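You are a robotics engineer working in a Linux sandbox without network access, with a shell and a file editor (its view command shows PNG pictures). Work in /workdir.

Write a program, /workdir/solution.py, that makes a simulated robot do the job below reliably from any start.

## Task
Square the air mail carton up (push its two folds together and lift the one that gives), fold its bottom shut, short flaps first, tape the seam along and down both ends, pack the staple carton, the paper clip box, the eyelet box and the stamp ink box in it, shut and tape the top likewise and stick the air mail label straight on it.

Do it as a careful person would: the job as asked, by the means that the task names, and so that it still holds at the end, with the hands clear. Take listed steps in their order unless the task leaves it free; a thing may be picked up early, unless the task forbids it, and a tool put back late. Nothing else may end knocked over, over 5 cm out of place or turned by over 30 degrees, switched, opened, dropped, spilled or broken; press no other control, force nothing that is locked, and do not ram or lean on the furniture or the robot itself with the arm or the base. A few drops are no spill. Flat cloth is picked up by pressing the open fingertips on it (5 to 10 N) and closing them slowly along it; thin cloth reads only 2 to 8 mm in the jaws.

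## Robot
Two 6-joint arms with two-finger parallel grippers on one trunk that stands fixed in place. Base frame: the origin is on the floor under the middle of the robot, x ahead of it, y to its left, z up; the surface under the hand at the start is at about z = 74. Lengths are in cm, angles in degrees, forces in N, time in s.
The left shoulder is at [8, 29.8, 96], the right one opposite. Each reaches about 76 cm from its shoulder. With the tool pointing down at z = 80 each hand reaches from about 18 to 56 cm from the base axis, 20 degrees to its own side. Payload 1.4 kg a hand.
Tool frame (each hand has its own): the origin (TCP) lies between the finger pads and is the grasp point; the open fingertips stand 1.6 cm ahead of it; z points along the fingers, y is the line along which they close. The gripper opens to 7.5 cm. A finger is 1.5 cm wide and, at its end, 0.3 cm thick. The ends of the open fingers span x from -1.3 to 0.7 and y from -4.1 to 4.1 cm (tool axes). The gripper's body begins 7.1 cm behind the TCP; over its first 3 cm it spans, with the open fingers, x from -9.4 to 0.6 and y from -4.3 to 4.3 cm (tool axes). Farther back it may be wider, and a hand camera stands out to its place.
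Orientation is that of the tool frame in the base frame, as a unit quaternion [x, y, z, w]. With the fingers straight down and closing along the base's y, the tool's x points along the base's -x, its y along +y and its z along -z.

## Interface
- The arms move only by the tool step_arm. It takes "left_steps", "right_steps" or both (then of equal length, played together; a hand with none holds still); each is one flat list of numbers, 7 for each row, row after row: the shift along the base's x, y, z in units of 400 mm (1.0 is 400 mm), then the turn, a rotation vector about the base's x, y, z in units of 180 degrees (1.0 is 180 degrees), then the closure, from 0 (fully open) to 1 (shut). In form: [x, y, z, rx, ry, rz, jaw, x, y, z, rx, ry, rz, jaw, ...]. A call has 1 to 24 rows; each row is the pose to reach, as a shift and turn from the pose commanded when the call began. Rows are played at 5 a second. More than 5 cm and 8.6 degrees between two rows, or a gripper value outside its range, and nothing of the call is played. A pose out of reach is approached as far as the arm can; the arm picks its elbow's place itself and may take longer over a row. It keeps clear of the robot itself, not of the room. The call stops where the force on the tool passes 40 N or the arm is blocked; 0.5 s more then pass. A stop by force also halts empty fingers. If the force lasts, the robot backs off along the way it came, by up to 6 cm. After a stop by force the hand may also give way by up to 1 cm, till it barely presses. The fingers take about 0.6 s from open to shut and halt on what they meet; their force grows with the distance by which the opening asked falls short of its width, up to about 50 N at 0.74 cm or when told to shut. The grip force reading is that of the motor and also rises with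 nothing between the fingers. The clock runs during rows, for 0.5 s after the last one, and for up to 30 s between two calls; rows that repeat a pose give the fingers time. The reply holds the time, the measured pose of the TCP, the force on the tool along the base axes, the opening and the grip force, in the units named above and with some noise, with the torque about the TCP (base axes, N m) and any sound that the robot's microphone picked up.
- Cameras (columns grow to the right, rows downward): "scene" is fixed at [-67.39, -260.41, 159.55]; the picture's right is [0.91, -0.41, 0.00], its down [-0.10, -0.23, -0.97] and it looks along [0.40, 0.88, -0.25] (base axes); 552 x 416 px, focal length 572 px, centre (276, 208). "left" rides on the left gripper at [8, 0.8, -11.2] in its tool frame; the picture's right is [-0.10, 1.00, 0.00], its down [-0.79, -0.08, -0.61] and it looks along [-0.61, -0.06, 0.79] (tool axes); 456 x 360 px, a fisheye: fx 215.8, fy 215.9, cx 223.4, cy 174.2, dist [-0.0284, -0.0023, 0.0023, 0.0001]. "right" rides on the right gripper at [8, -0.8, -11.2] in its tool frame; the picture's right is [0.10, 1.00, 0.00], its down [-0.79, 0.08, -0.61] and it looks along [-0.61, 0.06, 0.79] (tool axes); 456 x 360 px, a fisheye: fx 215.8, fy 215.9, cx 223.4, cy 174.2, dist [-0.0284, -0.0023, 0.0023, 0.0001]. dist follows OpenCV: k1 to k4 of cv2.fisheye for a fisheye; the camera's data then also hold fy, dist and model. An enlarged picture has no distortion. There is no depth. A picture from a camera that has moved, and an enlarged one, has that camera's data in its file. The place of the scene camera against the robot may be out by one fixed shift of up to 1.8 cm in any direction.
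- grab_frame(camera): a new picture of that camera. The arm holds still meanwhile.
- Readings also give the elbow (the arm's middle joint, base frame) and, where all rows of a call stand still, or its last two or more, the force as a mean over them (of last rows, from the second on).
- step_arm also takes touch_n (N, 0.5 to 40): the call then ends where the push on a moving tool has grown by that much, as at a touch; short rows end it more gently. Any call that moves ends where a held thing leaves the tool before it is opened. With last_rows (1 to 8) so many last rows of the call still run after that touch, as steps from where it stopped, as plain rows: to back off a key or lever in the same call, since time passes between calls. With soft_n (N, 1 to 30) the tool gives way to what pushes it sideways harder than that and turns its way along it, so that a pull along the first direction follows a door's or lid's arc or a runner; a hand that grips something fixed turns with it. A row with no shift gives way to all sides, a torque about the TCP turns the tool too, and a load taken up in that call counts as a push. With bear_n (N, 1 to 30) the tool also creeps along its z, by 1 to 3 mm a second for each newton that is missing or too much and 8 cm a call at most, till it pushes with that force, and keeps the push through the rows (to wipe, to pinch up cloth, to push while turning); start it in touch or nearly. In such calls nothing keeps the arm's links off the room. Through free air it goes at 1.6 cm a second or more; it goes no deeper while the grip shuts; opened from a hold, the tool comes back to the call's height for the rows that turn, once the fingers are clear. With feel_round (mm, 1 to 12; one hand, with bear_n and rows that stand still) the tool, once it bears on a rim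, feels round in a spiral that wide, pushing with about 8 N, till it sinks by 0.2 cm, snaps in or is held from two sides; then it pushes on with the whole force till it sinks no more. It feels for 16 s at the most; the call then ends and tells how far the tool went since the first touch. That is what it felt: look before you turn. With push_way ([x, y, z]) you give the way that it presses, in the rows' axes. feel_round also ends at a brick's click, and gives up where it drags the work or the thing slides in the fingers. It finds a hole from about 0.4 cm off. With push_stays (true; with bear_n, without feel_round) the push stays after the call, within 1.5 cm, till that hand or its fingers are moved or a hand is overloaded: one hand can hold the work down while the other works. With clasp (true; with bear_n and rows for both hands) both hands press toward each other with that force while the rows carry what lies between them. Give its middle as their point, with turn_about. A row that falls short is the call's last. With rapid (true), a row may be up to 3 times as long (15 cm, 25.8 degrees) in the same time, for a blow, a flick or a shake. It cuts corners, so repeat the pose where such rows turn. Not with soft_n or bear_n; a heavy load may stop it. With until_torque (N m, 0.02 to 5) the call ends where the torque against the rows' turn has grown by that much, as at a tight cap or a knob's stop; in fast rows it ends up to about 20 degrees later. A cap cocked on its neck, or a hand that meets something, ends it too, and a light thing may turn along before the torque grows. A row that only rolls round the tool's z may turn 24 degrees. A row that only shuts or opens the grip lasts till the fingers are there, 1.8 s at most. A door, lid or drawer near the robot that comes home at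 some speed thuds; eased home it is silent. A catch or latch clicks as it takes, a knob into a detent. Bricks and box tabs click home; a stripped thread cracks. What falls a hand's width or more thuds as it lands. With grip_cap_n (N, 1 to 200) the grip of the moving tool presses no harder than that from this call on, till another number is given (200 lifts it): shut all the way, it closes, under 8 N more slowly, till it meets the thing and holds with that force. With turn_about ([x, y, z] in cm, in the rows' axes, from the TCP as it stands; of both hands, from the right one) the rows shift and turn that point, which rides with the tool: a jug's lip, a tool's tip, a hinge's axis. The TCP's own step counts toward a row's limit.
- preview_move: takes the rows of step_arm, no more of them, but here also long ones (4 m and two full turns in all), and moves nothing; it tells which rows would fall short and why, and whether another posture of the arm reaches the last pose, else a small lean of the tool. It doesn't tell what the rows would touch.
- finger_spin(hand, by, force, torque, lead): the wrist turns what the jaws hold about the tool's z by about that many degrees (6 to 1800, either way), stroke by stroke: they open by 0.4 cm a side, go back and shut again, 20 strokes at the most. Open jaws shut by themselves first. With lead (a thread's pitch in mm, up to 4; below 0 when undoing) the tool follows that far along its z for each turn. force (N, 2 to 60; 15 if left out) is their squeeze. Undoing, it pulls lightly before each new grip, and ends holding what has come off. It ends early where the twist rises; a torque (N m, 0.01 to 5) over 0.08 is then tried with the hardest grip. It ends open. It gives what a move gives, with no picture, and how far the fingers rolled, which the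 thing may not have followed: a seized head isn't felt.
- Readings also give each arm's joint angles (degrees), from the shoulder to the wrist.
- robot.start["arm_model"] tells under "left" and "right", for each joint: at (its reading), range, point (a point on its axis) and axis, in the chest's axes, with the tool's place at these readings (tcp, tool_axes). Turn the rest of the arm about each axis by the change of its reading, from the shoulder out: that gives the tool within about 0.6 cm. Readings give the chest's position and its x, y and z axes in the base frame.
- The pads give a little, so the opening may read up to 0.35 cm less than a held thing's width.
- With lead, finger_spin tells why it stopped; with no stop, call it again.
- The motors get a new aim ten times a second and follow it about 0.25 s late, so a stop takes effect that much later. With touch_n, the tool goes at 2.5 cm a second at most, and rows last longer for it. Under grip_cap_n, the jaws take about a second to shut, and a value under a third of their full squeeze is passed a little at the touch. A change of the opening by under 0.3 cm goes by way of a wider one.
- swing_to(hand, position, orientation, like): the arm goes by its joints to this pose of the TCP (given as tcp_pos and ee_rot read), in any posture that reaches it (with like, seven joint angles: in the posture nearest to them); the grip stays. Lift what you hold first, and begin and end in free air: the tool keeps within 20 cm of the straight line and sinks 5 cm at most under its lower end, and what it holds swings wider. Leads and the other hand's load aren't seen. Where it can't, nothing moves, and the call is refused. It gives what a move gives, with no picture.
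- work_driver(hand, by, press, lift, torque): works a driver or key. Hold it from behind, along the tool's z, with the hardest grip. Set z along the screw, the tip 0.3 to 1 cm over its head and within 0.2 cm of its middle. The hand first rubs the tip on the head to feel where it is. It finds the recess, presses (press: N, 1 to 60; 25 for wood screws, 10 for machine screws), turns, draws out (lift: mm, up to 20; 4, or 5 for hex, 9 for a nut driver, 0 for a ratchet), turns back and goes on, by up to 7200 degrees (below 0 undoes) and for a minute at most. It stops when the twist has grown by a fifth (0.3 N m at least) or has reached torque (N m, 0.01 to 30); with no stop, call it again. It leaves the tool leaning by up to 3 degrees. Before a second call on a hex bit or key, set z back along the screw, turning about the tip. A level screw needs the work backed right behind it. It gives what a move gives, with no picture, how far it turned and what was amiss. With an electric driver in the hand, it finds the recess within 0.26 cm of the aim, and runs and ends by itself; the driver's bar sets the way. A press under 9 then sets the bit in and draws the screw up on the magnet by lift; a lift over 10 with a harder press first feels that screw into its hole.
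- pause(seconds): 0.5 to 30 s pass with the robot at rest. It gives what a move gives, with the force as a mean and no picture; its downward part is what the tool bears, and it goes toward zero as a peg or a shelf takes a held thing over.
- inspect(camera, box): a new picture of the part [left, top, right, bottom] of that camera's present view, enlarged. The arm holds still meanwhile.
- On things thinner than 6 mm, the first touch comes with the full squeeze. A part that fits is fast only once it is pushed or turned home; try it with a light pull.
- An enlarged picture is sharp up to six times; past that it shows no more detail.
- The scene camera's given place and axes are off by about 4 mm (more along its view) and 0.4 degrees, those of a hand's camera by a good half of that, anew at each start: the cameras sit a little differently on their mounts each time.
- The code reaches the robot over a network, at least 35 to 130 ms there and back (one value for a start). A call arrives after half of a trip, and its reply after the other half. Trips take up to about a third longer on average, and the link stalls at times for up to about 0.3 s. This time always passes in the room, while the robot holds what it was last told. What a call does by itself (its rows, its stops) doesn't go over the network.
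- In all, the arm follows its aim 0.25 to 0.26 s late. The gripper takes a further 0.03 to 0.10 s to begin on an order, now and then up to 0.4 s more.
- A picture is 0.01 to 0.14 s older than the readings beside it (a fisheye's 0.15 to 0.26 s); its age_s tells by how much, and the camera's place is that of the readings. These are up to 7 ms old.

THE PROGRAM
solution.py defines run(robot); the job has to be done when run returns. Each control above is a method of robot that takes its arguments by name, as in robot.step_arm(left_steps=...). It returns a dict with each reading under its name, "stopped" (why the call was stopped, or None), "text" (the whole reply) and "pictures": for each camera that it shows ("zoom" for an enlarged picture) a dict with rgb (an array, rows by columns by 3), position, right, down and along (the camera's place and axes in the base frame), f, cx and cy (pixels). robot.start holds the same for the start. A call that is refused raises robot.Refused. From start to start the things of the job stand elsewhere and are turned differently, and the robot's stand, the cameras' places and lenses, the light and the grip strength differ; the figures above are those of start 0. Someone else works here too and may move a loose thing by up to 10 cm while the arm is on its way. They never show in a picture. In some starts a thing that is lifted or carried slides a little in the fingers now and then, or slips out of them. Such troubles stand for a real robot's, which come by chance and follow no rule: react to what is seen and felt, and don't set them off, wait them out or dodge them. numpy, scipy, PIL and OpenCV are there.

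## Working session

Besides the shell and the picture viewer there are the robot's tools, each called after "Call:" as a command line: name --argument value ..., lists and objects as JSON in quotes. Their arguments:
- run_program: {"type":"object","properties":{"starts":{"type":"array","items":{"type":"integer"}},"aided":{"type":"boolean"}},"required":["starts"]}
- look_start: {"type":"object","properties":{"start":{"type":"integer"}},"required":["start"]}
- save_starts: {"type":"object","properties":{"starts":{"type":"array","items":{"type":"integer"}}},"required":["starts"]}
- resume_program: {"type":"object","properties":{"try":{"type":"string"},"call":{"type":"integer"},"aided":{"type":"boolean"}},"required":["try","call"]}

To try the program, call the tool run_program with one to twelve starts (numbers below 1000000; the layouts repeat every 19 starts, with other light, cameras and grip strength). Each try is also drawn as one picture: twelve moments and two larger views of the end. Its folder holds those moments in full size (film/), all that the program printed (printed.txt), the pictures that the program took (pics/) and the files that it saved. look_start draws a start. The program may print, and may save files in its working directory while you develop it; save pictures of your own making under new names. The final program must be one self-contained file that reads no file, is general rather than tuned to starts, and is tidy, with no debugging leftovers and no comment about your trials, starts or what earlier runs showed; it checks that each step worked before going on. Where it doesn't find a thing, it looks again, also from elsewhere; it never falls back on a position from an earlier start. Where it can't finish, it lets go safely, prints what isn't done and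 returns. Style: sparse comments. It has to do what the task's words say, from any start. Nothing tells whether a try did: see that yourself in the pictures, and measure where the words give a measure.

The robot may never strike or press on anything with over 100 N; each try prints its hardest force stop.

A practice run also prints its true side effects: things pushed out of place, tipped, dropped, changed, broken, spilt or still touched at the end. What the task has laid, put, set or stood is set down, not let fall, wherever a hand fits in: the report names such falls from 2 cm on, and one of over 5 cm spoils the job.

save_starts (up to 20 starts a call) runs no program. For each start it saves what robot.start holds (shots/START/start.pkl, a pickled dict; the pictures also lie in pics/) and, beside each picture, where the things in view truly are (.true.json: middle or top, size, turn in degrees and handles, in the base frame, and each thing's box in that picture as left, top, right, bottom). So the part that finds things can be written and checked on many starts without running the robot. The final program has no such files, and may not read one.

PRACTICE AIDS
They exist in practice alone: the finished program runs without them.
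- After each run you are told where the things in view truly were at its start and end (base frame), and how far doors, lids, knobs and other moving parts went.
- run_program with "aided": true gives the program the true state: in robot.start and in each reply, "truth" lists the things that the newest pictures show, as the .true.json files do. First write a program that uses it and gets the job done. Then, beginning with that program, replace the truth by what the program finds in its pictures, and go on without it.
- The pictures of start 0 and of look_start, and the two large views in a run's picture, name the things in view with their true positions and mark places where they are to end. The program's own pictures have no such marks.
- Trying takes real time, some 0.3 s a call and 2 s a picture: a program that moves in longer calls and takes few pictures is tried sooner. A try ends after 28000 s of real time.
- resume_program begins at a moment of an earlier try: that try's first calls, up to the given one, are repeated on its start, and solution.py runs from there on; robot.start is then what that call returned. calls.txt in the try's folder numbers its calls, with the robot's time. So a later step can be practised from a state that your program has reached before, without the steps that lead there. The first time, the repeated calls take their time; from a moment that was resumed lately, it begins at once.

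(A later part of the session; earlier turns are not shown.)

```bash
cd /workdir && cat src/d_eyes.py src/e_bench.py
```

```text
# ---------------------------------------------------------------- fitting things to pictures

EDGES = np.array([np.roll((0, a, b), k) for k in range(3) for a in (-1, 1) for b in (-1, 1)], float)
EDGE_WAYS = np.repeat(np.eye(3), 4, axis=0)
VIEW_DOUBT = vec(0.15, 0.15, 0.15, 0.25, 0.25, 0.25)
GRAIN = 0.12


def shades(rgb):
    """Warmth, greenness and lightness of each pixel, as logarithms."""
    r, g, b = np.moveaxis(np.log(cv2.GaussianBlur(rgb.astype(np.float32), (0, 0), 0.8) + 6), 2, 0)
    return r - b, g - (r + b) / 2, (r + g + b) / 3


def colour_cast(rgb):
    warm, green, light = shades(rgb)
    cast = (-0.06, 0.02)
    for _ in range(3):
        grey = (np.abs(warm - cast[0]) < 0.17) & (np.abs(green - cast[1]) < 0.08) & (light > 3.3)
        weight = np.exp(light[grey]) ** 2
        cast = [np.average(shade[grey], weights=weight) for shade in (warm, green)]
    return cast


def entry(boxes, eye, rays):
    """How far along each ray each box begins; infinite where it is missed."""
    inverse = np.linalg.inv(boxes[:, :, :3])
    start = np.einsum("bij,bj->bi", inverse, eye - boxes[:, :, 3])
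    way = np.einsum("bij,nj->nbi", inverse, rays) + 1e-12
    near, far = (-np.sign(way) - start) / way, (np.sign(way) - start) / way
    near, far = near.max(axis=2), far.min(axis=2)
    return np.where((near < far) & (far > 0), near, np.inf)


class View:
    """A picture, its colour classes, its camera, and the balls that may hide things from it."""

    def __init__(self, picture, cast, balls=NOTHING):
        self.lens, self.balls = picture, balls
        self.pose = Pose(picture["position"], np.column_stack([picture[k] for k in ("right", "down", "along")]))
        self.rgb = picture["rgb"]
        warm, green, light = shades(picture["rgb"])
        warm, green = warm - cast[0], green - cast[1]
        table = (warm < -0.18) & (warm > -0.6) & (np.abs(green) < 0.1) & (light > 3.3)
        level = np.median(light[table]) if table.sum() > 300 else 4.4
        lit, plain = light > 2.9, np.abs(green) < 0.12
        self.masks = {"table": table & (light > level - 0.6),
                      "card": lit & (warm > 0.2) & (green < 0.06 + 0.2 * warm),
                      "orange": lit & (warm > 0.8) & (green > -0.08) & (green < 0.22 * warm),
                      "yellow": (warm > 0.55) & (green > 0.25 * warm) & (light > level - 0.7),
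                      "green": lit & (green > 0.16) & (warm < 0.15), "purple": lit & (green < -0.16) & (warm < 0.05),
                      "red": lit & (green < -0.16) & (warm > 0.35), "blue": lit & (warm < -0.62),
                      "white": (light > level + 0.2) & (np.abs(warm) < 0.35),
                      "dark": light < level + 0.2, "black": plain & (light < level - 0.45) & (np.abs(warm) < 0.16) | ~lit}
        self.masks = {name: mask * np.uint8(255) for name, mask in self.masks.items()}
        self.masks["paper"] = cv2.morphologyEx(self.masks["white"], cv2.MORPH_CLOSE, np.ones((7, 7), np.uint8))

    def pixels(self, points):
        x, y, z = np.moveaxis((points - self.pose.p) @ self.pose.R, -1, 0)
        lens = self.lens
        if lens.get("model") == "fisheye":
            r = np.hypot(x, y) + 1e-9
            angle = np.minimum(np.arctan2(r, z), 1.5)
            scale = angle * np.polyval([*lens["dist"][::-1], 1], angle ** 2) / r
        else:
            scale = 1 / np.maximum(z, 1e-3)
        return np.stack([lens["cx"] + lens["f"] * x * scale, lens["cy"] + lens["f"] * y * scale], -1)

    def rays(self, pixels):
        lens = self.lens
        xy = (np.array(pixels, float) - (lens["cx"], lens["cy"])) / lens["f"]
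        r = np.linalg.norm(xy, axis=-1, keepdims=True) + 1e-9
        angle = np.arctan(r)
        if lens.get("model") == "fisheye":
            for _ in range(4):
                angle = r / np.polyval([*lens["dist"][::-1], 1], angle ** 2)
        return np.concatenate([xy / r * np.sin(angle), np.cos(angle)], -1) @ self.pose.R.T

    def read(self, image, pixels):
        pixels = pixels.astype(np.float32)
        values = cv2.remap(image, pixels[..., 0], pixels[..., 1], cv2.INTER_LINEAR, borderMode=cv2.BORDER_REPLICATE)
        return values / 255

    def shows(self, points):
        """Which points lie in the picture with no part of the robot before them."""
        pixels, rays = self.pixels(points), points - self.pose.p
        depth = np.linalg.norm(rays, axis=1)
        inside = np.all((pixels > 2) & (pixels < np.array(self.rgb.shape[1::-1]) - 3), axis=1)
        if self.lens.get("model") == "fisheye":
            inside &= np.linalg.norm(pixels - (self.lens["cx"], self.lens["cy"]), axis=1) < 218
        offsets = self.balls[:, :3] - self.pose.p
        along = (rays / depth[:, None]) @ offsets.T
        hit = ((offsets ** 2).sum(axis=1) - along ** 2 < self.balls[:, 3] ** 2) & (along > 0) & (along < depth[:, None] + 1)
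        return inside & ~hit.any(axis=1)

    def outline(self, colours, boxes, spacing=5):
        """Points on the thing's visible outline: box number, place in that box, point, and a pixel's step outward."""
        eye = self.pose.p
        seen_from = np.einsum("bij,bj->bi", np.linalg.inv(boxes[:, :, :3]), eye - boxes[:, :, 3])
        which, edge = np.nonzero((seen_from[:, None] * EDGES > 1).sum(axis=2) == 1)
        ways = np.einsum("nij,nj->ni", boxes[which, :, :3], EDGE_WAYS[edge])
        rays = np.einsum("nij,nj->ni", boxes[which, :, :3], EDGES[edge]) + boxes[which, :, 3] - eye
        span = 2 * self.lens["f"] * np.linalg.norm(np.cross(ways, rays), axis=1) / (rays ** 2).sum(axis=1)
        count = np.minimum(np.round(span / spacing + 0.1), 40).astype(int)
        t = np.concatenate([(2 * np.arange(n) + 1) / max(n, 1) - 1 for n in count] + [[]])
        which, edge, ways = (np.repeat(a, count, axis=0) for a in (which, edge, ways))
        local = EDGES[edge] + t[:, None] * EDGE_WAYS[edge]
        arms = np.einsum("nij,nj->ni", boxes[which, :, :3], local)
        points = arms + boxes[which, :, 3]
        out = np.cross(ways, points - eye)
        grain = np.maximum(np.linalg.norm(points - eye, axis=1) / self.lens["f"], GRAIN)
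        out *= (np.sign((out * arms).sum(axis=1)) * grain / np.linalg.norm(out, axis=1))[:, None]
        hits = entry(boxes, eye, points + 0.7 * out - eye)
        alike = colours[which][:, None] == colours
        keep = ~(np.isfinite(hits) & (alike | (hits < 0.985))).any(axis=1) & self.shows(points)
        return which[keep], local[keep], points[keep], out[keep]

    def edges(self, colours, points, out, reach):
        """How many pixels outward each point's colour ends: very many if nowhere, not a number if it is hidden."""
        steps = np.arange(-reach - 4, reach + 5)
        pixels = self.pixels(points[:, None] + steps[:, None] * out[:, None])
        inside = np.zeros(pixels.shape[:2])
        for colour in set(colours):
            inside[colours == colour] = self.read(self.masks[colour], pixels[colours == colour])
        sums = np.cumsum(inside, axis=1)
        drop = (2 * sums[:, 3:-5] - sums[:, :-8] - sums[:, 6:-2]) / 3
        best = np.argmax(drop * (1 - 0.35 * np.abs(steps[4:-4]) / reach), axis=1)
        rows = np.arange(len(points))
        rgb = self.read(self.rgb, pixels)[rows[:, None], best[:, None] + np.arange(8)]
        near, far = rgb[:, :2].mean(axis=1), rgb[:, 6:].mean(axis=1)
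        share = np.einsum("nki,ni->nk", rgb[:, 1:7] - far[:, None], near - far) / (((near - far) ** 2).sum(axis=1)[:, None] + 1e-5)
        found = steps[4:-4][best] - 3.5 + np.clip(share, -0.2, 1.2).sum(axis=1)
        dark = self.read(self.masks["black"], pixels)[rows[:, None], best[:, None] + np.arange(5, 8)].mean(axis=1)
        hidden = (dark > 0.5) & (colours != "white") | ~self.shows(points + (found + 2)[:, None] * out)
        return np.where(drop[rows, best] < 0.55, 1e3, np.where(hidden, np.nan, found))

    def moved(self, by):
        view = copy.copy(self)
        view.pose = Pose(self.pose.p + by[:3], turn(by[3:]) @ self.pose.R)
        return view


class Fit:
    """Moves things, each within its spreads, and cameras, within their doubt, till outlines and pictures agree."""

    def __init__(self, things, spreads, views, reaches=(20, 14, 9, 6, 4, 3), doubt=None, twists=0):
        doubt = np.diag(np.tile(VIEW_DOUBT, len(views)) ** 2) if doubt is None else doubt
        spreads = [np.pad(np.array(s, float), (0, 6 + len(t.shape) - len(s))) for s, t in zip(spreads, things)]
        starts = np.cumsum([0] + [len(s) for s in spreads] + [6] * len(views))
        parts = [slice(a, b) for a, b in zip(starts, starts[1:])]
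        prior = block_diag(np.diag(np.maximum(np.concatenate(spreads), 1e-4) ** -2), np.linalg.inv(doubt))
        x = np.zeros(starts[-1])
        x[starts[len(things)]:] = twists
        for reach in reaches:
            rows, misses, owners = [np.zeros((0, len(x)))], [[]], [[]]
            for i, first in enumerate(things):
                thing = first.stepped(x[parts[i]])
                boxes = thing.boxes()
                bends = {k: thing.stepped(np.eye(len(spreads[i]))[k]).boxes() - boxes
                         for k in np.flatnonzero(spreads[i]) if k > 5}
                for part, view in zip(parts[len(things):], views):
                    view = view.moved(x[part])
                    which, local, points, out = view.outline(thing.colours, boxes)
                    if len(which) < 4:
                        continue
                    miss = view.edges(thing.colours[which], points, out, reach)
                    normal, row = out / (out ** 2).sum(axis=1)[:, None], np.zeros((len(which), len(x)))
                    row[:, part] = -np.hstack([normal, np.radians(np.cross(points - view.pose.p, normal))])
                    row[:, starts[i]:starts[i] + 6] = np.hstack([normal, np.radians(np.cross(points - thing.pose.p, normal))])
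                    for k, bend in bends.items():
                        row[:, starts[i] + k] = np.einsum("ni,nij,nj->n", normal, bend[which], np.c_[local, np.ones(len(local))])
                    seen = np.isfinite(miss)
                    rows.append(row[seen])
                    misses.append(miss[seen])
                    owners.append(np.full(seen.sum(), i))
            rows, misses, owners = np.vstack(rows), np.concatenate(misses), np.concatenate(owners)
            step = np.zeros(len(x))
            for slack in (1.2, 0.6, 0.35, 0.25):
                weights = 0.5 / (1 + ((misses - rows @ step) / max(slack * reach, 1.0)) ** 2) ** 2
                information = rows.T @ (rows * weights[:, None]) + prior
                step = np.linalg.solve(information, rows.T @ (weights * misses) - prior @ x)
            x = x + step
        close = np.abs(misses - rows @ step) < 1.5
        self.things = [thing.stepped(x[part]) for thing, part in zip(things, parts)]
        self.twists = x[starts[len(things)]:]
        self.errors = [np.sqrt(np.diag(np.linalg.inv(information)))[part] for part in parts[:len(things)]]
        self.counts = [close[owners == i].sum() for i in range(len(things))]
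        self.shares = [count / ((owners == i).sum() + 2) for i, count in enumerate(self.counts)]
        self.thing, self.error, self.count, self.share = self.things[0], self.errors[0], self.counts[0], self.shares[0]
        self.sure = all(n >= 14 and share >= t.sure for t, n, share in zip(things, self.counts, self.shares))


def probed(views, spots, R, probes):
    """For each spot, how well all probes (points, colours) of a thing that stands there meet their colours."""
    score = np.zeros(len(spots))
    for view in views:
        shares = []
        for points, colours in probes:
            pixels = view.pixels(spots[:, None] + np.array(points, float) @ R.T)
            inside = np.all((pixels > 0) & (pixels < np.array(view.rgb.shape[1::-1]) - 1), axis=2)
            shares.append(np.mean(inside * np.max([view.read(view.masks[c], pixels) for c in colours], axis=0), axis=1))
        score += np.prod(shares, axis=0)
    return score


def find(thing, spread, views, radius, yaws, step=1.5, tries=3, doubt=None):
    """The best fit of the thing within the radius of its pose, turned by one of the yaws."""
    marks = np.arange(-(radius // step), radius // step + 1) * step
    spots = thing.pose.p + [(x, y, 0) for x in marks for y in marks if np.hypot(x, y) <= radius]
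    spots = spots[(spots[:, 0] > 10) & (spots[:, 0] < 95)]
    turns = [rot(Z, yaw) @ thing.pose.R for yaw in yaws]
    probes = thing.probes or [(np.concatenate([b[:, 3] + 0.7 * EDGES[::3] @ b[:, :3].T for b in thing.build(thing.shape)]),
                               thing.colours[:1])]
    if len(spots) > 400:
        spots = spots[np.argsort(-np.max([probed(views, spots, R, probes) for R in turns[::3]], axis=0))[:200]]
    scores = np.array([probed(views, spots, R, probes) for R in turns])
    fits = []
    for _ in range(tries):
        k, i = np.unravel_index(np.argmax(scores), scores.shape)
        fits.append(Fit([thing.at(Pose(spots[i], turns[k]))], [spread], views, doubt=doubt))
        scores[np.ix_(np.abs(wrap(np.array(yaws) - yaws[k])) < 25, np.linalg.norm(spots - spots[i], axis=1) < 4)] = -1e9
        if fits[-1].share > 0.85:
            break
    return max(fits, key=lambda fit: fit.count * fit.share)


def locate(thing, spread, views, radius, yaws):
    """The thing's fit where it should be, or else the best one round about."""
    fit = Fit([thing], [spread], views)
    return fit if fit.sure or not radius else find(thing, spread, views, radius, yaws)


class Eyes:
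    """Takes pictures and sets their cameras where they truly are."""

    def __init__(self, arms):
        self.arms, pictures = arms, arms.robot.start["pictures"]
        self.casts = {camera: colour_cast(picture["rgb"]) for camera, picture in pictures.items()}
        self.mounts = {h: arms.read(h).inv() @ View(pictures[h], self.casts[h]).pose for h in HANDS}

    def view(self, hand, held=NOTHING):
        for _ in range(4):
            view = View(self.arms.robot.grab_frame(camera=hand)["pictures"][hand], self.casts[hand])
            view.hand, view.tool = hand, view.pose @ self.mounts[hand].inv()
            if view.tool.near(self.arms.read(hand), 0.3, 0.3):
                break
            self.arms.wait(0.7)
        other = arm_balls(OTHER[hand], self.arms.pose(OTHER[hand]), self.arms.width(OTHER[hand]))
        view.others = np.vstack([other, held]) + (0, 0, 0, 1)
        view.fingers = hand_balls(hand, round(self.arms.width(hand), 1))[6:] + (0, 0, 0, 0.6)
        return self.righted(view)

    def righted(self, view):
        flaws, view = self.arms.flaws[view.hand], copy.copy(view)
        tool = flaws.true(view.tool)
        view.pose = tool @ self.mounts[view.hand] @ flaws.seat
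        view.balls = np.vstack([placed(tool, view.fingers), view.others])
        return view

    def calibrate(self, things, spreads, views, reaches):
        """Fits the things together with both arms' flaws."""
        arms = self.arms
        known = np.concatenate([arms.flaws[h].values for h in HANDS])
        arms.flaws = {h: Flaws(h) for h in HANDS}
        views = [self.righted(view) for view in views]
        levers = np.vstack([np.kron([view.hand == h for h in HANDS], arms.flaws[view.hand].levers(view.tool, view.pose))
                            for view in views])
        variances = np.tile(Flaws.SPREAD, 2) ** 2
        doubt = levers * variances @ levers.T + 0.4 * np.diag(np.tile(VIEW_DOUBT, len(views)) ** 2)
        fit = Fit(things, spreads, views, reaches, doubt, levers @ known)
        values = variances * (levers.T @ np.linalg.solve(doubt, fit.twists))
        arms.flaws = {h: Flaws(h, part) for h, part in zip(HANDS, np.split(values, 2))}
        arms.want = {h: arms.pose(h) for h in HANDS}
        return fit


# ---------------------------------------------------------------- keeping track of the things

SURVEY = ((28, 36, 102, 0, 80), (38, 34, 107, 0, 60), (31, 20, 104, -52, 68), (37, 33, 90, -1, 50, 48, 12),
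          (41, 16, 89, -3, 86, -7, 105), (40, 14, 90, 16, 35, 12, 81), (36, 18, 87, -23, 101, 19, -103),
          (34, 15, 98, -5, 26, 41, -96))
LOOKOUTS = ((29, 32, 101, -27, 72), (28, 36, 102, 0, 80), (38, 34, 107, 0, 60), (27, 22, 105, -45, 62))
LYING = np.column_stack([Y, Z, X])
ON_TABLE = (3, 3, 0, 0, 0, 10)
GUN_HEIGHT, LABEL_HEIGHT = TABLE + 2.9, TABLE + 7.5


def mottle(views, points):
    """How much the colour changes along a row of points."""
    total = 0.0
    for view in views:
        red, _, blue = view.read(view.rgb, view.pixels(points)[None])[0].T
        total += np.abs(np.diff((red - blue)[view.shows(points)])).sum()
    return total


class Bench:
    """The arms, the eyes and what is known of the table."""

    def __init__(self, robot):
        self.arms = Arms(robot)
        self.room, self.eyes = Room(self.arms), Eyes(self.arms)
        self.things, self.carried, self.grips = self.room.things, {}, {}
        self.near = self.left_end = self.right_end = self.spot = self.flat_spot = self.gun_home = self.gun_park = None

    def views(self, hands=HANDS, hiding=HANDS):
        held = np.vstack([NOTHING] + [placed(self.arms.pose(h), self.room.held[h]) for h in hiding])
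        return [self.eyes.view(h, held) for h in hands]

    def look_from(self, place, hands=HANDS):
        hands = [h for h in hands if not len(self.room.held[h])]
        self.room.travel(**{h: stance(h, *place) for h in hands}, opening=0, hold=1)
        return self.views(hands)

    def survey(self):
        """Finds the things and, from how they look out of many postures, the arms' flaws."""
        wanted = {"gun": (GUN.at(Pose((50, -20, GUN_HEIGHT))), range(-180, 180, 12)),
                  "label": (LABEL.at(Pose((55, -25, LABEL_HEIGHT))), range(-80, 81, 10)),
                  "poster": (POSTER.at(Pose((60, 0, TABLE))), range(-30, 31, 10)),
                  **{name: (small_box(name).at(Pose((45, 20, TABLE))), range(0, 180, 20)) for name in BOXES}}
        for places in (SURVEY, LOOKOUTS[::-1] + SURVEY[3:], SURVEY):
            views = [view for place in places for view in self.look_from(place)]
            carton = find(FLAT_CARTON.at(Pose((42, 14, TABLE + 7.38), LYING)), ON_TABLE, views[:6], 40, range(-90, 90, 10),
                          step=2.5, doubt=np.diag(np.tile((0.6, 0.6, 0.6, 2, 2, 2), 6) ** 2)).thing
            carton = self.eyes.calibrate([carton], [ON_TABLE], views, (40, 30, 20, 14, 9, 6)).thing
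            views = [self.eyes.righted(view) for view in views]
            bottom, top = (mottle(views, carton.pose @ lattice(np.linspace(-23, 9, 80), (-6.2,), (z,))) for z in (-4.3, 4.3))
            if top > bottom:
                carton = carton.at(carton.pose.turned(Z, 180, carton.pose @ (-7, 0, 0)))
            found = {"carton": carton}
            for name, (thing, yaws) in wanted.items():
                found[name] = find(thing, ON_TABLE, views[:8], 55, yaws).thing
            fit = self.eyes.calibrate(list(found.values()), [ON_TABLE] * len(found), views, (12, 9, 6, 4, 3))
            if fit.sure:
                self.things.update(zip(found, fit.things))
                return self.map_table([self.eyes.righted(view) for view in views[:8]])
        raise Failed("not all things were found")

    def map_table(self, views):
        xs, ys = np.arange(8.0, 50), np.arange(-85.0, 86)
        rows = [lattice((x,), ys, (TABLE,)) for x in xs]
        seen = np.array([np.max([v.shows(row) * v.read(v.masks["table"], v.pixels(row)[None])[0] for v in views], axis=0)
                         for row in rows])
        first = np.argmax(seen[:, np.abs(ys) < 55].mean(axis=1) > 0.45)
        ends = ys[seen[first + 3:first + 15].mean(axis=0) > 0.5]
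        self.near, self.right_end, self.left_end = xs[first], ends[0], ends[-1]
        self.room.fixed = {"table": [box((self.near + 37, 0, TABLE - 2), (76, 180, 4))],
                           "walls": [box((self.near + 76, 0, 100), (2, 180, 80)), box((50, self.left_end + 1, 100), (120, 2, 80))],
                           "feeder": FEEDER.at(self.things["label"].pose).boxes(),
                           "stand": POSTER_STAND.at(self.things["poster"].pose).boxes()}
        foot = self.things["poster"].pose @ lattice((0,), np.linspace(-21, 21, 43), (0,))
        far = foot[np.abs(foot[:, 1]) < 13, 0].min(initial=99)
        self.spot = vec(min(max(42, self.near + 13), far - 14.5), 2, TABLE)

    def see(self, name, views, spread=ON_TABLE, radius=13, yaws=range(-45, 46, 15)):
        """Whether the views show the thing where it should be or round about; notes its place."""
        fit = locate(self.things[name], spread, views, radius, yaws)
        if fit.sure:
            self.things[name] = fit.thing
        return fit.sure

    def seek(self, name, spread=ON_TABLE, others=()):
        """Looks for the thing, as it should be or in one of these other states, from one lookout after the other."""
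        views, states = [], [self.things[name], *others]
        for place in LOOKOUTS:
            views += self.look_from(place)
            for reach in [(13, range(-45, 46, 15)), (40, range(-180, 180, 15))][:1 + (place != LOOKOUTS[0])]:
                fit = max((locate(state, spread, views, *reach) for state in states), key=lambda fit: fit.share)
                if fit.sure:
                    self.things[name] = fit.thing
                    return views
        raise Failed(f"the {name} is not to be seen")

    def hover(self, name, plan, opening, spread=ON_TABLE):
        """Takes the hands to the poses that plan() gives for the thing; says whether it is still where it was."""
        before, goals = self.things[name], plan()
        self.room.travel(**goals, opening=opening, hold=1)
        views = self.views(HANDS if name == "carton" else goals)
        if not (self.see(name, views, spread) and before.pose.near(self.things[name].pose, 1.5, 5)):
            self.seek(name, spread)
        if not before.pose.near(self.things[name].pose, 2.5, 8):
            return False
        goals = plan()
        if not all(goal.near(self.arms.want[h], 2.5, 10) for h, goal in goals.items()):
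            self.room.travel(**goals, opening=opening)
        return True

    def follow(self, name, plan, opening, spread=ON_TABLE):
        """Hovers over the thing, wherever it has been moved to."""
        if not any(self.hover(name, plan, opening, spread) for _ in range(4)):
            raise Failed(f"the {name} does not stay where it is seen")

    def both(self, path, **options):
        return self.arms.move(**{h: path(h) for h in HANDS}, **options)
```

```bash
cd /workdir && cat src/f_carry.py src/j_pack.py src/y_run.py src/zz_main.py
```

```text
# ---------------------------------------------------------------- carrying the tape gun and the boxes

GUN_BALLS = np.vstack([beads((-28, 3.15, 0), (-17, 3.15, 0), 1.5, 5), beads((-4, 2, 0), (-0.5, 0.3, 0), 2.4, 2),
                       [(*(ROLL + 3.1 * flat(a)), 2.6) for a in range(0, 360, 45)]])
GUN_MIDDLE, GUN_WEIGHT, HANDLE = vec(-12, 4.5, 0), 4.5, 2.2
FORWARD = [Pose((-22.6, 3.15, -0.7), down(0, lean)) for lean in (0, -8, -16, 10)]
BACKWARD = Pose((-19.4, 3.15, -0.7), down(180))

# In the carton: the box's place along and across the seam and its tilt; the hand's lean and its place along the box.
SLOTS = {"staple carton": (2.3, -3.0, -13, -4, 2.0), "paper clip box": (-6.0, 1.9, 9, 29, -0.2),
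         "eyelet box": (-5.7, -3.7, -17, 30, 0.3), "stamp ink box": (2.5, 2.0, 2.5, 0, 2.8)}


def way_up(pose, balls, rise):
    """From the table up into the air, out from under the robot's beam first where that is needed."""
    out = max(0, 17.5 - (placed(pose, balls) @ (1, 0, 0, -1)).min()) * X
    return [pose.shifted(by) for by in ([0.3 * Z, out + 0.3 * Z] if out[0] else []) + [out + rise * Z]]


def holds(bench, hand, width):
    return abs(bench.arms.width(hand) - width) < 1


def take_up(bench, hand, name, grip, balls, weight, rise, width, **squeeze):
    """Grips the thing under the hand and lifts it; says whether it has come along."""
    arms, at = bench.arms, bench.things[name].pose @ grip
    wide, balls = arms.opening[hand], placed(grip.inv(), balls)
    if not (arms.go(hand, at.shifted(2.5 * Z), speed=14) or arms.go(hand, at, speed=4, hold=1)):
        arms.grip(hand, 0, **squeeze)
        if holds(bench, hand, width):
            bench.room.held[hand], arms.load[hand] = balls, (weight[0] * Z, grip.inv() @ weight[1])
            arms.wait(0.5)
            stopped = arms.go(hand, way_up(at, balls, rise), speed=9)
            if holds(bench, hand, width):
                if not stopped:
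                    bench.carried[name], bench.grips[hand] = bench.things.pop(name), grip
                    return True
                arms.go(hand, at, speed=8)
    let_go(bench, hand, wide)
    arms.go(hand, at.shifted(rise * Z))
    return False


def let_go(bench, hand, opening):
    arms = bench.arms
    bench.room.held[hand], arms.load[hand], arms.point[hand] = NOTHING, (np.zeros(3), TIP), TIP
    arms.go(hand, arms.want[hand])
    arms.grip(hand, opening, grip_cap_n=200)


def set_down(bench, hand, name, pose, grip, rise, width, opening):
    """Carries the held thing to the pose and leaves it there; says whether it stayed in the hand so long."""
    arms, end = bench.arms, pose @ grip
    *low, high = way_up(end, bench.room.held[hand], rise)
    bench.room.travel(**{hand: high}, speed=15, spin=30)
    kept = holds(bench, hand, width)
    if kept:
        arms.go(hand, (low[-1] if low else end).shifted(2 * Z), speed=12)
        arms.go(hand, low[::-1] + [end], speed=4, hold=1)
    let_go(bench, hand, opening)
    if kept:
        arms.shift(hand, rise * Z)
    bench.things[name] = bench.carried.pop(name).at(pose)
    return kept


def gun_grip(bench, grips, poses):
    """The easiest of the grips for the gun at all these poses."""
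    return bench.room.easiest("right", grips, lambda grip: [(pose @ grip).shifted(z * Z) for pose in poses for z in (0, 10)],
                              but=("gun", "carton", "table"), opening=5.5, enough=2.2)


def take_gun(bench, grips, goals=()):
    """Picks the gun up; returns the grip, or None if it has been moved or has not come along."""
    def grip():
        return gun_grip(bench, grips, [bench.things["gun"].pose, *goals])[0]

    if bench.hover("gun", lambda: {"right": (bench.things["gun"].pose @ grip()).shifted(10 * Z)}, 5.5):
        chosen, bench.gun_home = grip(), bench.gun_home or bench.things["gun"].pose
        if take_up(bench, "right", "gun", chosen, GUN_BALLS, (GUN_WEIGHT, GUN_MIDDLE), 11, HANDLE):
            return chosen
    return None


def lay_gun(bench, goal, grip):
    """Sets the held gun down and says whether it is then seen to lie at the goal."""
    if not (set_down(bench, "right", "gun", goal, grip, 11, HANDLE, 5.5) and bench.see("gun", bench.views(["right"]))):
        bench.seek("gun")
    return goal.near(bench.things["gun"].pose, 2.5, 10)


def move_gun(bench, goal):
    for _ in range(6):
        if (grip := take_gun(bench, FORWARD, [goal])) and lay_gun(bench, goal, grip):
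            return
    raise Failed("the tape gun could not be moved")


def draw_gun(bench):
    """Picks the gun up the way round that taping needs."""
    for _ in range(5):
        pose = bench.things["gun"].pose
        if not pose.near(bench.gun_park, 3, 12) and gun_grip(bench, [BACKWARD], [pose])[1] < 1:
            move_gun(bench, bench.gun_park)
        if grip := take_gun(bench, [BACKWARD]):
            return grip
    raise Failed("the tape gun could not be picked up")


def parking_place(bench):
    """A place aside for the gun, turned so far that it can be gripped from either end."""
    best, lane = (None, -np.inf), work_room(bench, "right")
    obstacles = bench.room.obstacles(("gun", "carton", "table"))
    places = lattice(np.arange(bench.near + 6, 50, 2), np.arange(-30, bench.right_end + 8, -2), range(25, 75, 6))
    costs = 0.02 * np.linalg.norm(places[:, :2] - (36, -38), axis=1)
    for (x, y, yaw), cost in zip(places[np.argsort(costs)], np.sort(costs)):
        pose = Pose((x, y, GUN_HEIGHT), rot(Z, yaw)) @ Pose(-ROLL)
        balls = placed(pose, GUN_BALLS)
        score = min(clear_of(balls, obstacles), apart(balls, lane) + 0.5, margin("right", pose @ BACKWARD) / 8, 2.5)
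        if "carton" in bench.things:
            score = min(score, clear_of(balls, bench.things["carton"].boxes()))
        if score - cost > best[1]:
            score = min(score, gun_grip(bench, [BACKWARD], [pose])[1], gun_grip(bench, FORWARD[:1], [pose])[1])
            best = max(best, (pose, score - cost), key=lambda pair: pair[1])
    return best[0]


def box_opening(thing):
    return min(OPEN, thing.shape[1] + 2.8)


def box_grips(thing, lean, along, skew=0, tilt=0):
    """A grip across the box from either end."""
    height = max(thing.shape[2] - 1.7, 0.8) + 0.06 * abs(tilt)
    return [Pose(R=rot(Z, end)) @ tip(vec(along, 0, height), down(skew, lean) @ rot(X, tilt)) for end in (0, 180)]


def easiest_grip(bench, name, thing, grips):
    return bench.room.easiest("left", grips, lambda grip: [(thing.pose @ grip).shifted(z * Z) for z in (0.3, 7)],
                              but=(name, "table", "carton"), opening=box_opening(thing), enough=1.8)


def packing_grip(bench, name, thing):
    return easiest_grip(bench, name, thing, box_grips(thing, *SLOTS[name][3:]))


def any_grip(bench, name, thing):
    """The most upright grip that has room, and that room."""
    slants = itertools.product((0, 15, -15, 30, 40, 48), (0, 15, -15), (0, 8, -8))
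    return easiest_grip(bench, name, thing, [
        grip for lean, skew, tilt in sorted(slants, key=lambda slant: np.abs(slant) @ (1, 1.5, 4))
        for grip in box_grips(thing, lean, (1.9 - thing.shape[0] / 2) * (lean > 30), skew, tilt)])


def take_box(bench, name, choose):
    """Picks the box up with the grip that is chosen for it; returns that grip, or None if the box has not come along."""
    def grip():
        return choose(bench, name, bench.things[name])

    if not bench.hover(name, lambda: {"left": (bench.things[name].pose @ grip()[0]).shifted(7 * Z)}, box_opening(bench.things[name])):
        return None
    (chosen, ease), (length, width, height) = grip(), bench.things[name].shape
    balls = beads((-length / 3, 0, height / 2), (length / 3, 0, height / 2), width / 2, 3)
    if ease > 0.3 and take_up(bench, "left", name, chosen, balls, (1.0, height / 2 * Z), 7, width, grip_cap_n=25):
        return chosen
    seek_box(bench, name)
    return None


def draw_near(bench, name):
    """Hooks the open fingertips behind a box that is too far off to be gripped, and pulls."""
    arms, shoulder = bench.arms, vec(6, 30, TABLE)

    def stroke():
        thing = bench.things[name]
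        pull = unit(shoulder + 30 * X - thing.pose.p)
        behind = np.min(thing.shape[:2] / 2 / (np.abs(pull @ thing.pose.R)[:2] + 1e-6)) + 0.6
        top = thing.pose.p + (thing.shape[2] - 0.6) * Z - behind * pull
        points = [top + 6 * Z, top, top + 10 * pull]
        leans = [facing("left", heading(top - shoulder), pitch, 0, roll) for roll in (0, 70, -70) for pitch in (60, 50, 42)]
        R = bench.room.easiest("left", leans, lambda R: [tip(p, R) for p in points], but=(name,), opening=2.5, enough=2)[0]
        return [tip(p, R) for p in points], pull

    if not bench.hover(name, lambda: {"left": stroke()[0][0]}, 2.5):
        return
    (_, top, end), pull = stroke()
    arms.go("left", [top, (top, -2 * Z)], speed=6, hold=1) or arms.go("left", (end, 2 * pull - 2 * Z), speed=6)
    arms.go("left", [arms.want["left"].shifted(-0.7 * pull), arms.want["left"].shifted(7 * Z - pull)])
    bench.things[name] = bench.things[name].at(bench.things[name].pose.shifted(9 * pull))
    if not bench.see(name, bench.views(["left"])):
        seek_box(bench, name)


def readiness(bench, name, thing):
    """Over 1 where the box is out of the carton's way and can be gripped as it is to be packed."""
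    return min(thing.pose.p[1] - 27, clear_of(work_room(bench, "left"), thing.boxes()), packing_grip(bench, name, thing)[1])


def free_spot(bench, name, grip):
    thing, best = bench.carried[name], (None, -np.inf)
    others = [bench.things[other].pose.p for other in BOXES if other in bench.things] + [vec(0, 0, 0)]
    spots = lattice(np.arange(max(bench.near + 5, 27), 56, 2), np.arange(31, bench.left_end - 6, 2), (TABLE,))
    costs = 0.3 * np.maximum(11 - cdist(spots, others).min(axis=1), 0) + 0.01 * np.linalg.norm(spots - (46, 34, TABLE), axis=1)
    for spot, cost in zip(spots[np.argsort(costs)], np.sort(costs)):
        if 1.8 - cost > best[1]:
            there = thing.at(Pose(spot, rot(Z, heading(spot - (6, 30, 0)) - heading(grip.R[:, 1]) + 90)))
            score = min(readiness(bench, name, there), easiest_grip(bench, name, there, [grip])[1], 1.8)
            best = max(best, (there.pose, score - cost), key=lambda pair: pair[1])
    return best[0]


def put_aside(bench, name, grip):
    thing = bench.carried[name]
    if not (set_down(bench, "left", name, free_spot(bench, name, grip), grip, 7, thing.shape[1], box_opening(thing))
            and bench.see(name, bench.views(["left"]))):
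        seek_box(bench, name)


def stage_box(bench, name, ready):
    """Moves the box till it lies so that ready() gives over 1 for it."""
    for _ in range(8):
        thing = bench.things[name]
        if ready(thing) > 1:
            return
        if any_grip(bench, name, thing)[1] < 1:
            draw_near(bench, name)
        elif grip := take_box(bench, name, any_grip):
            put_aside(bench, name, grip)
    raise Failed(f"the {name} could not be brought within reach")


def seek_box(bench, name):
    """Looks for a box that may have fallen on any of its sides."""
    thing, views = bench.things[name], []
    length, width, height = BOXES[name][1]
    for k, place in enumerate(LOOKOUTS * 2):
        views += bench.look_from(place, HANDS[:1 + k // len(LOOKOUTS)])
        fits = [find(thing.at(shape=shape), ON_TABLE, views[-4:], 55, range(0, 180, 20))
                for shape in ((length, width, height), (length, height, width), (width, height, length))]
        fit = max(fits, key=lambda fit: fit.count * fit.share * (1.1 if fit is fits[0] else 1))
        if fit.sure:
            bench.things[name] = fit.thing
            return
    raise Failed(f"the {name} is not to be seen")


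def make_room(bench):
    feeder = np.concatenate([bench.room.fixed["feeder"], bench.things["label"].boxes()])
    for y in np.arange(-2, 4.1, 0.5):
        bench.flat_spot = vec(bench.spot[0], y, TABLE)
        if clear_of(arm_balls("right", beside_fold("right", Pose(bench.flat_spot), FOLD_GAP, 0)), feeder) > 1:
            break
    bench.room.travel(**HOME)
    bench.gun_park = parking_place(bench)
    move_gun(bench, bench.gun_park)
    bench.room.travel(right=HOME["right"])
    for name in sorted(BOXES, key=lambda name: bench.things[name].pose.p[0]):
        stage_box(bench, name, lambda thing: readiness(bench, name, thing))


# ---------------------------------------------------------------- packing

def floor_of(carton):
    return rim_of(carton).shifted(-9.8 * Z)


def in_carton(bench, name, views):
    """Whether the box's colour shows over a good part of its size inside the carton."""
    colour, (length, width, height) = BOXES[name]
    points = floor_of(bench.things["carton"]) @ lattice(np.arange(-10, 10.1, 0.5), np.arange(-6.5, 6.6, 0.5), (height,))
    return max(0.25 * np.sum(view.shows(points) * view.read(view.masks[colour], view.pixels(points)[None])[0])
               for view in views) > 0.2 * length * width


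def over_carton(bench):
    return tip(floor_of(bench.things["carton"]) @ (2, 0, 22), rot(Y, -20) @ down(-90, -4))


def put_in(bench, name, grip):
    """Lowers the held box into its slot, lets it go and says whether it is then seen in the carton."""
    arms, (x, y, tilt, *_) = bench.arms, SLOTS[name]
    width, same_grip = bench.carried[name].shape[1], box_grips(bench.carried[name], *SLOTS[name][3:])[0]

    def at(up, lean=0.0):
        share = np.interp(up, (1, 5, 12), (1, 0.8, 0.4))
        place = vec(x, share * y, up + abs(np.sin(np.radians(tilt))) * width / 2)
        pose = floor_of(bench.things["carton"]) @ Pose(place, rot(X, share * tilt) @ rot(Z, 180)) @ same_grip
        return pose.turned(Y, -np.interp(up, (8, 19.5), (0, lean)))

    def shaft():
        lean = max((0, 8, 16, 24, 32), key=lambda lean: min(margin("left", at(19.5, lean)), margin("left", at(14, lean)), 20))
        return [at(up, lean) for up in (19.5, 15, 12, 8, 5)]

    if not bench.hover("carton", lambda: {"left": shaft()[0]}, None, LOOSE):
        put_aside(bench, name, grip)
        return False
    if holds(bench, "left", width):
        arms.go("left", shaft(), speed=8)
        arms.go("left", [at(1), at(0)], speed=3.5, hold=1)
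    let_go(bench, "left", width + 0.7)
    thing = bench.carried.pop(name)
    if arms.tip("left")[2] < TABLE + 19:
        arms.go("left", [at(1)] + shaft()[::-1], speed=9, hold=1)
    if in_carton(bench, name, bench.views(["left"])):
        return True
    bench.room.travel(left=over_carton(bench), opening=0, hold=1)
    if in_carton(bench, name, bench.views(["left"])):
        return True
    bench.things[name] = thing
    seek_box(bench, name)
    return False


def pack_box(bench, name):
    for _ in range(6):
        herd(bench, slack=1.5)
        bench.room.travel(right=stance("right", *LOOKOUTS[0]))
        stage_box(bench, name, lambda thing: packing_grip(bench, name, thing)[1])
        if (grip := take_box(bench, name, packing_grip)) and put_in(bench, name, grip):
            return
    raise Failed(f"the {name} could not be packed")


def pack_boxes(bench):
    for name in SLOTS:
        pack_box(bench, name)


# ---------------------------------------------------------------- the job

def put_gun_back(bench):
    if bench.gun_home:
        move_gun(bench, bench.gun_home)
    bench.room.travel(**HOME)


def put_held_back(bench):
    for name, thing in list(bench.carried.items()):
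        hand, width = ("right", HANDLE) if name == "gun" else ("left", thing.shape[1])
        set_down(bench, hand, name, thing.pose, bench.grips[hand], 11, width, min(width + 3, OPEN))


STEPS = (("find the things", Bench.survey), ("make room", make_room), ("square the carton up", square_up),
         ("turn its bottom up", stand_on_top), ("fold the bottom shut", fold_shut), ("tape the bottom", tape_shut),
         ("stand the carton on its bottom", stand_on_bottom), ("pack the boxes", pack_boxes), ("fold the top shut", fold_shut),
         ("tape the top", tape_shut), ("stick the label on", stick_label), ("put the tape gun back", put_gun_back))


def run(robot):
    bench = Bench(robot)
    for done, (_, step) in enumerate(STEPS):
        try:
            step(bench)
        except (Failed, robot.Refused) as trouble:
            print(f"Stopped: {trouble}. Not done: " + ", ".join(words for words, _ in STEPS[done:]) + ".")
            for tidy in (put_held_back, put_gun_back):
                with contextlib.suppress(Failed, robot.Refused):
                    tidy(bench)
            return
    print("The carton is packed, taped and labelled.")
```

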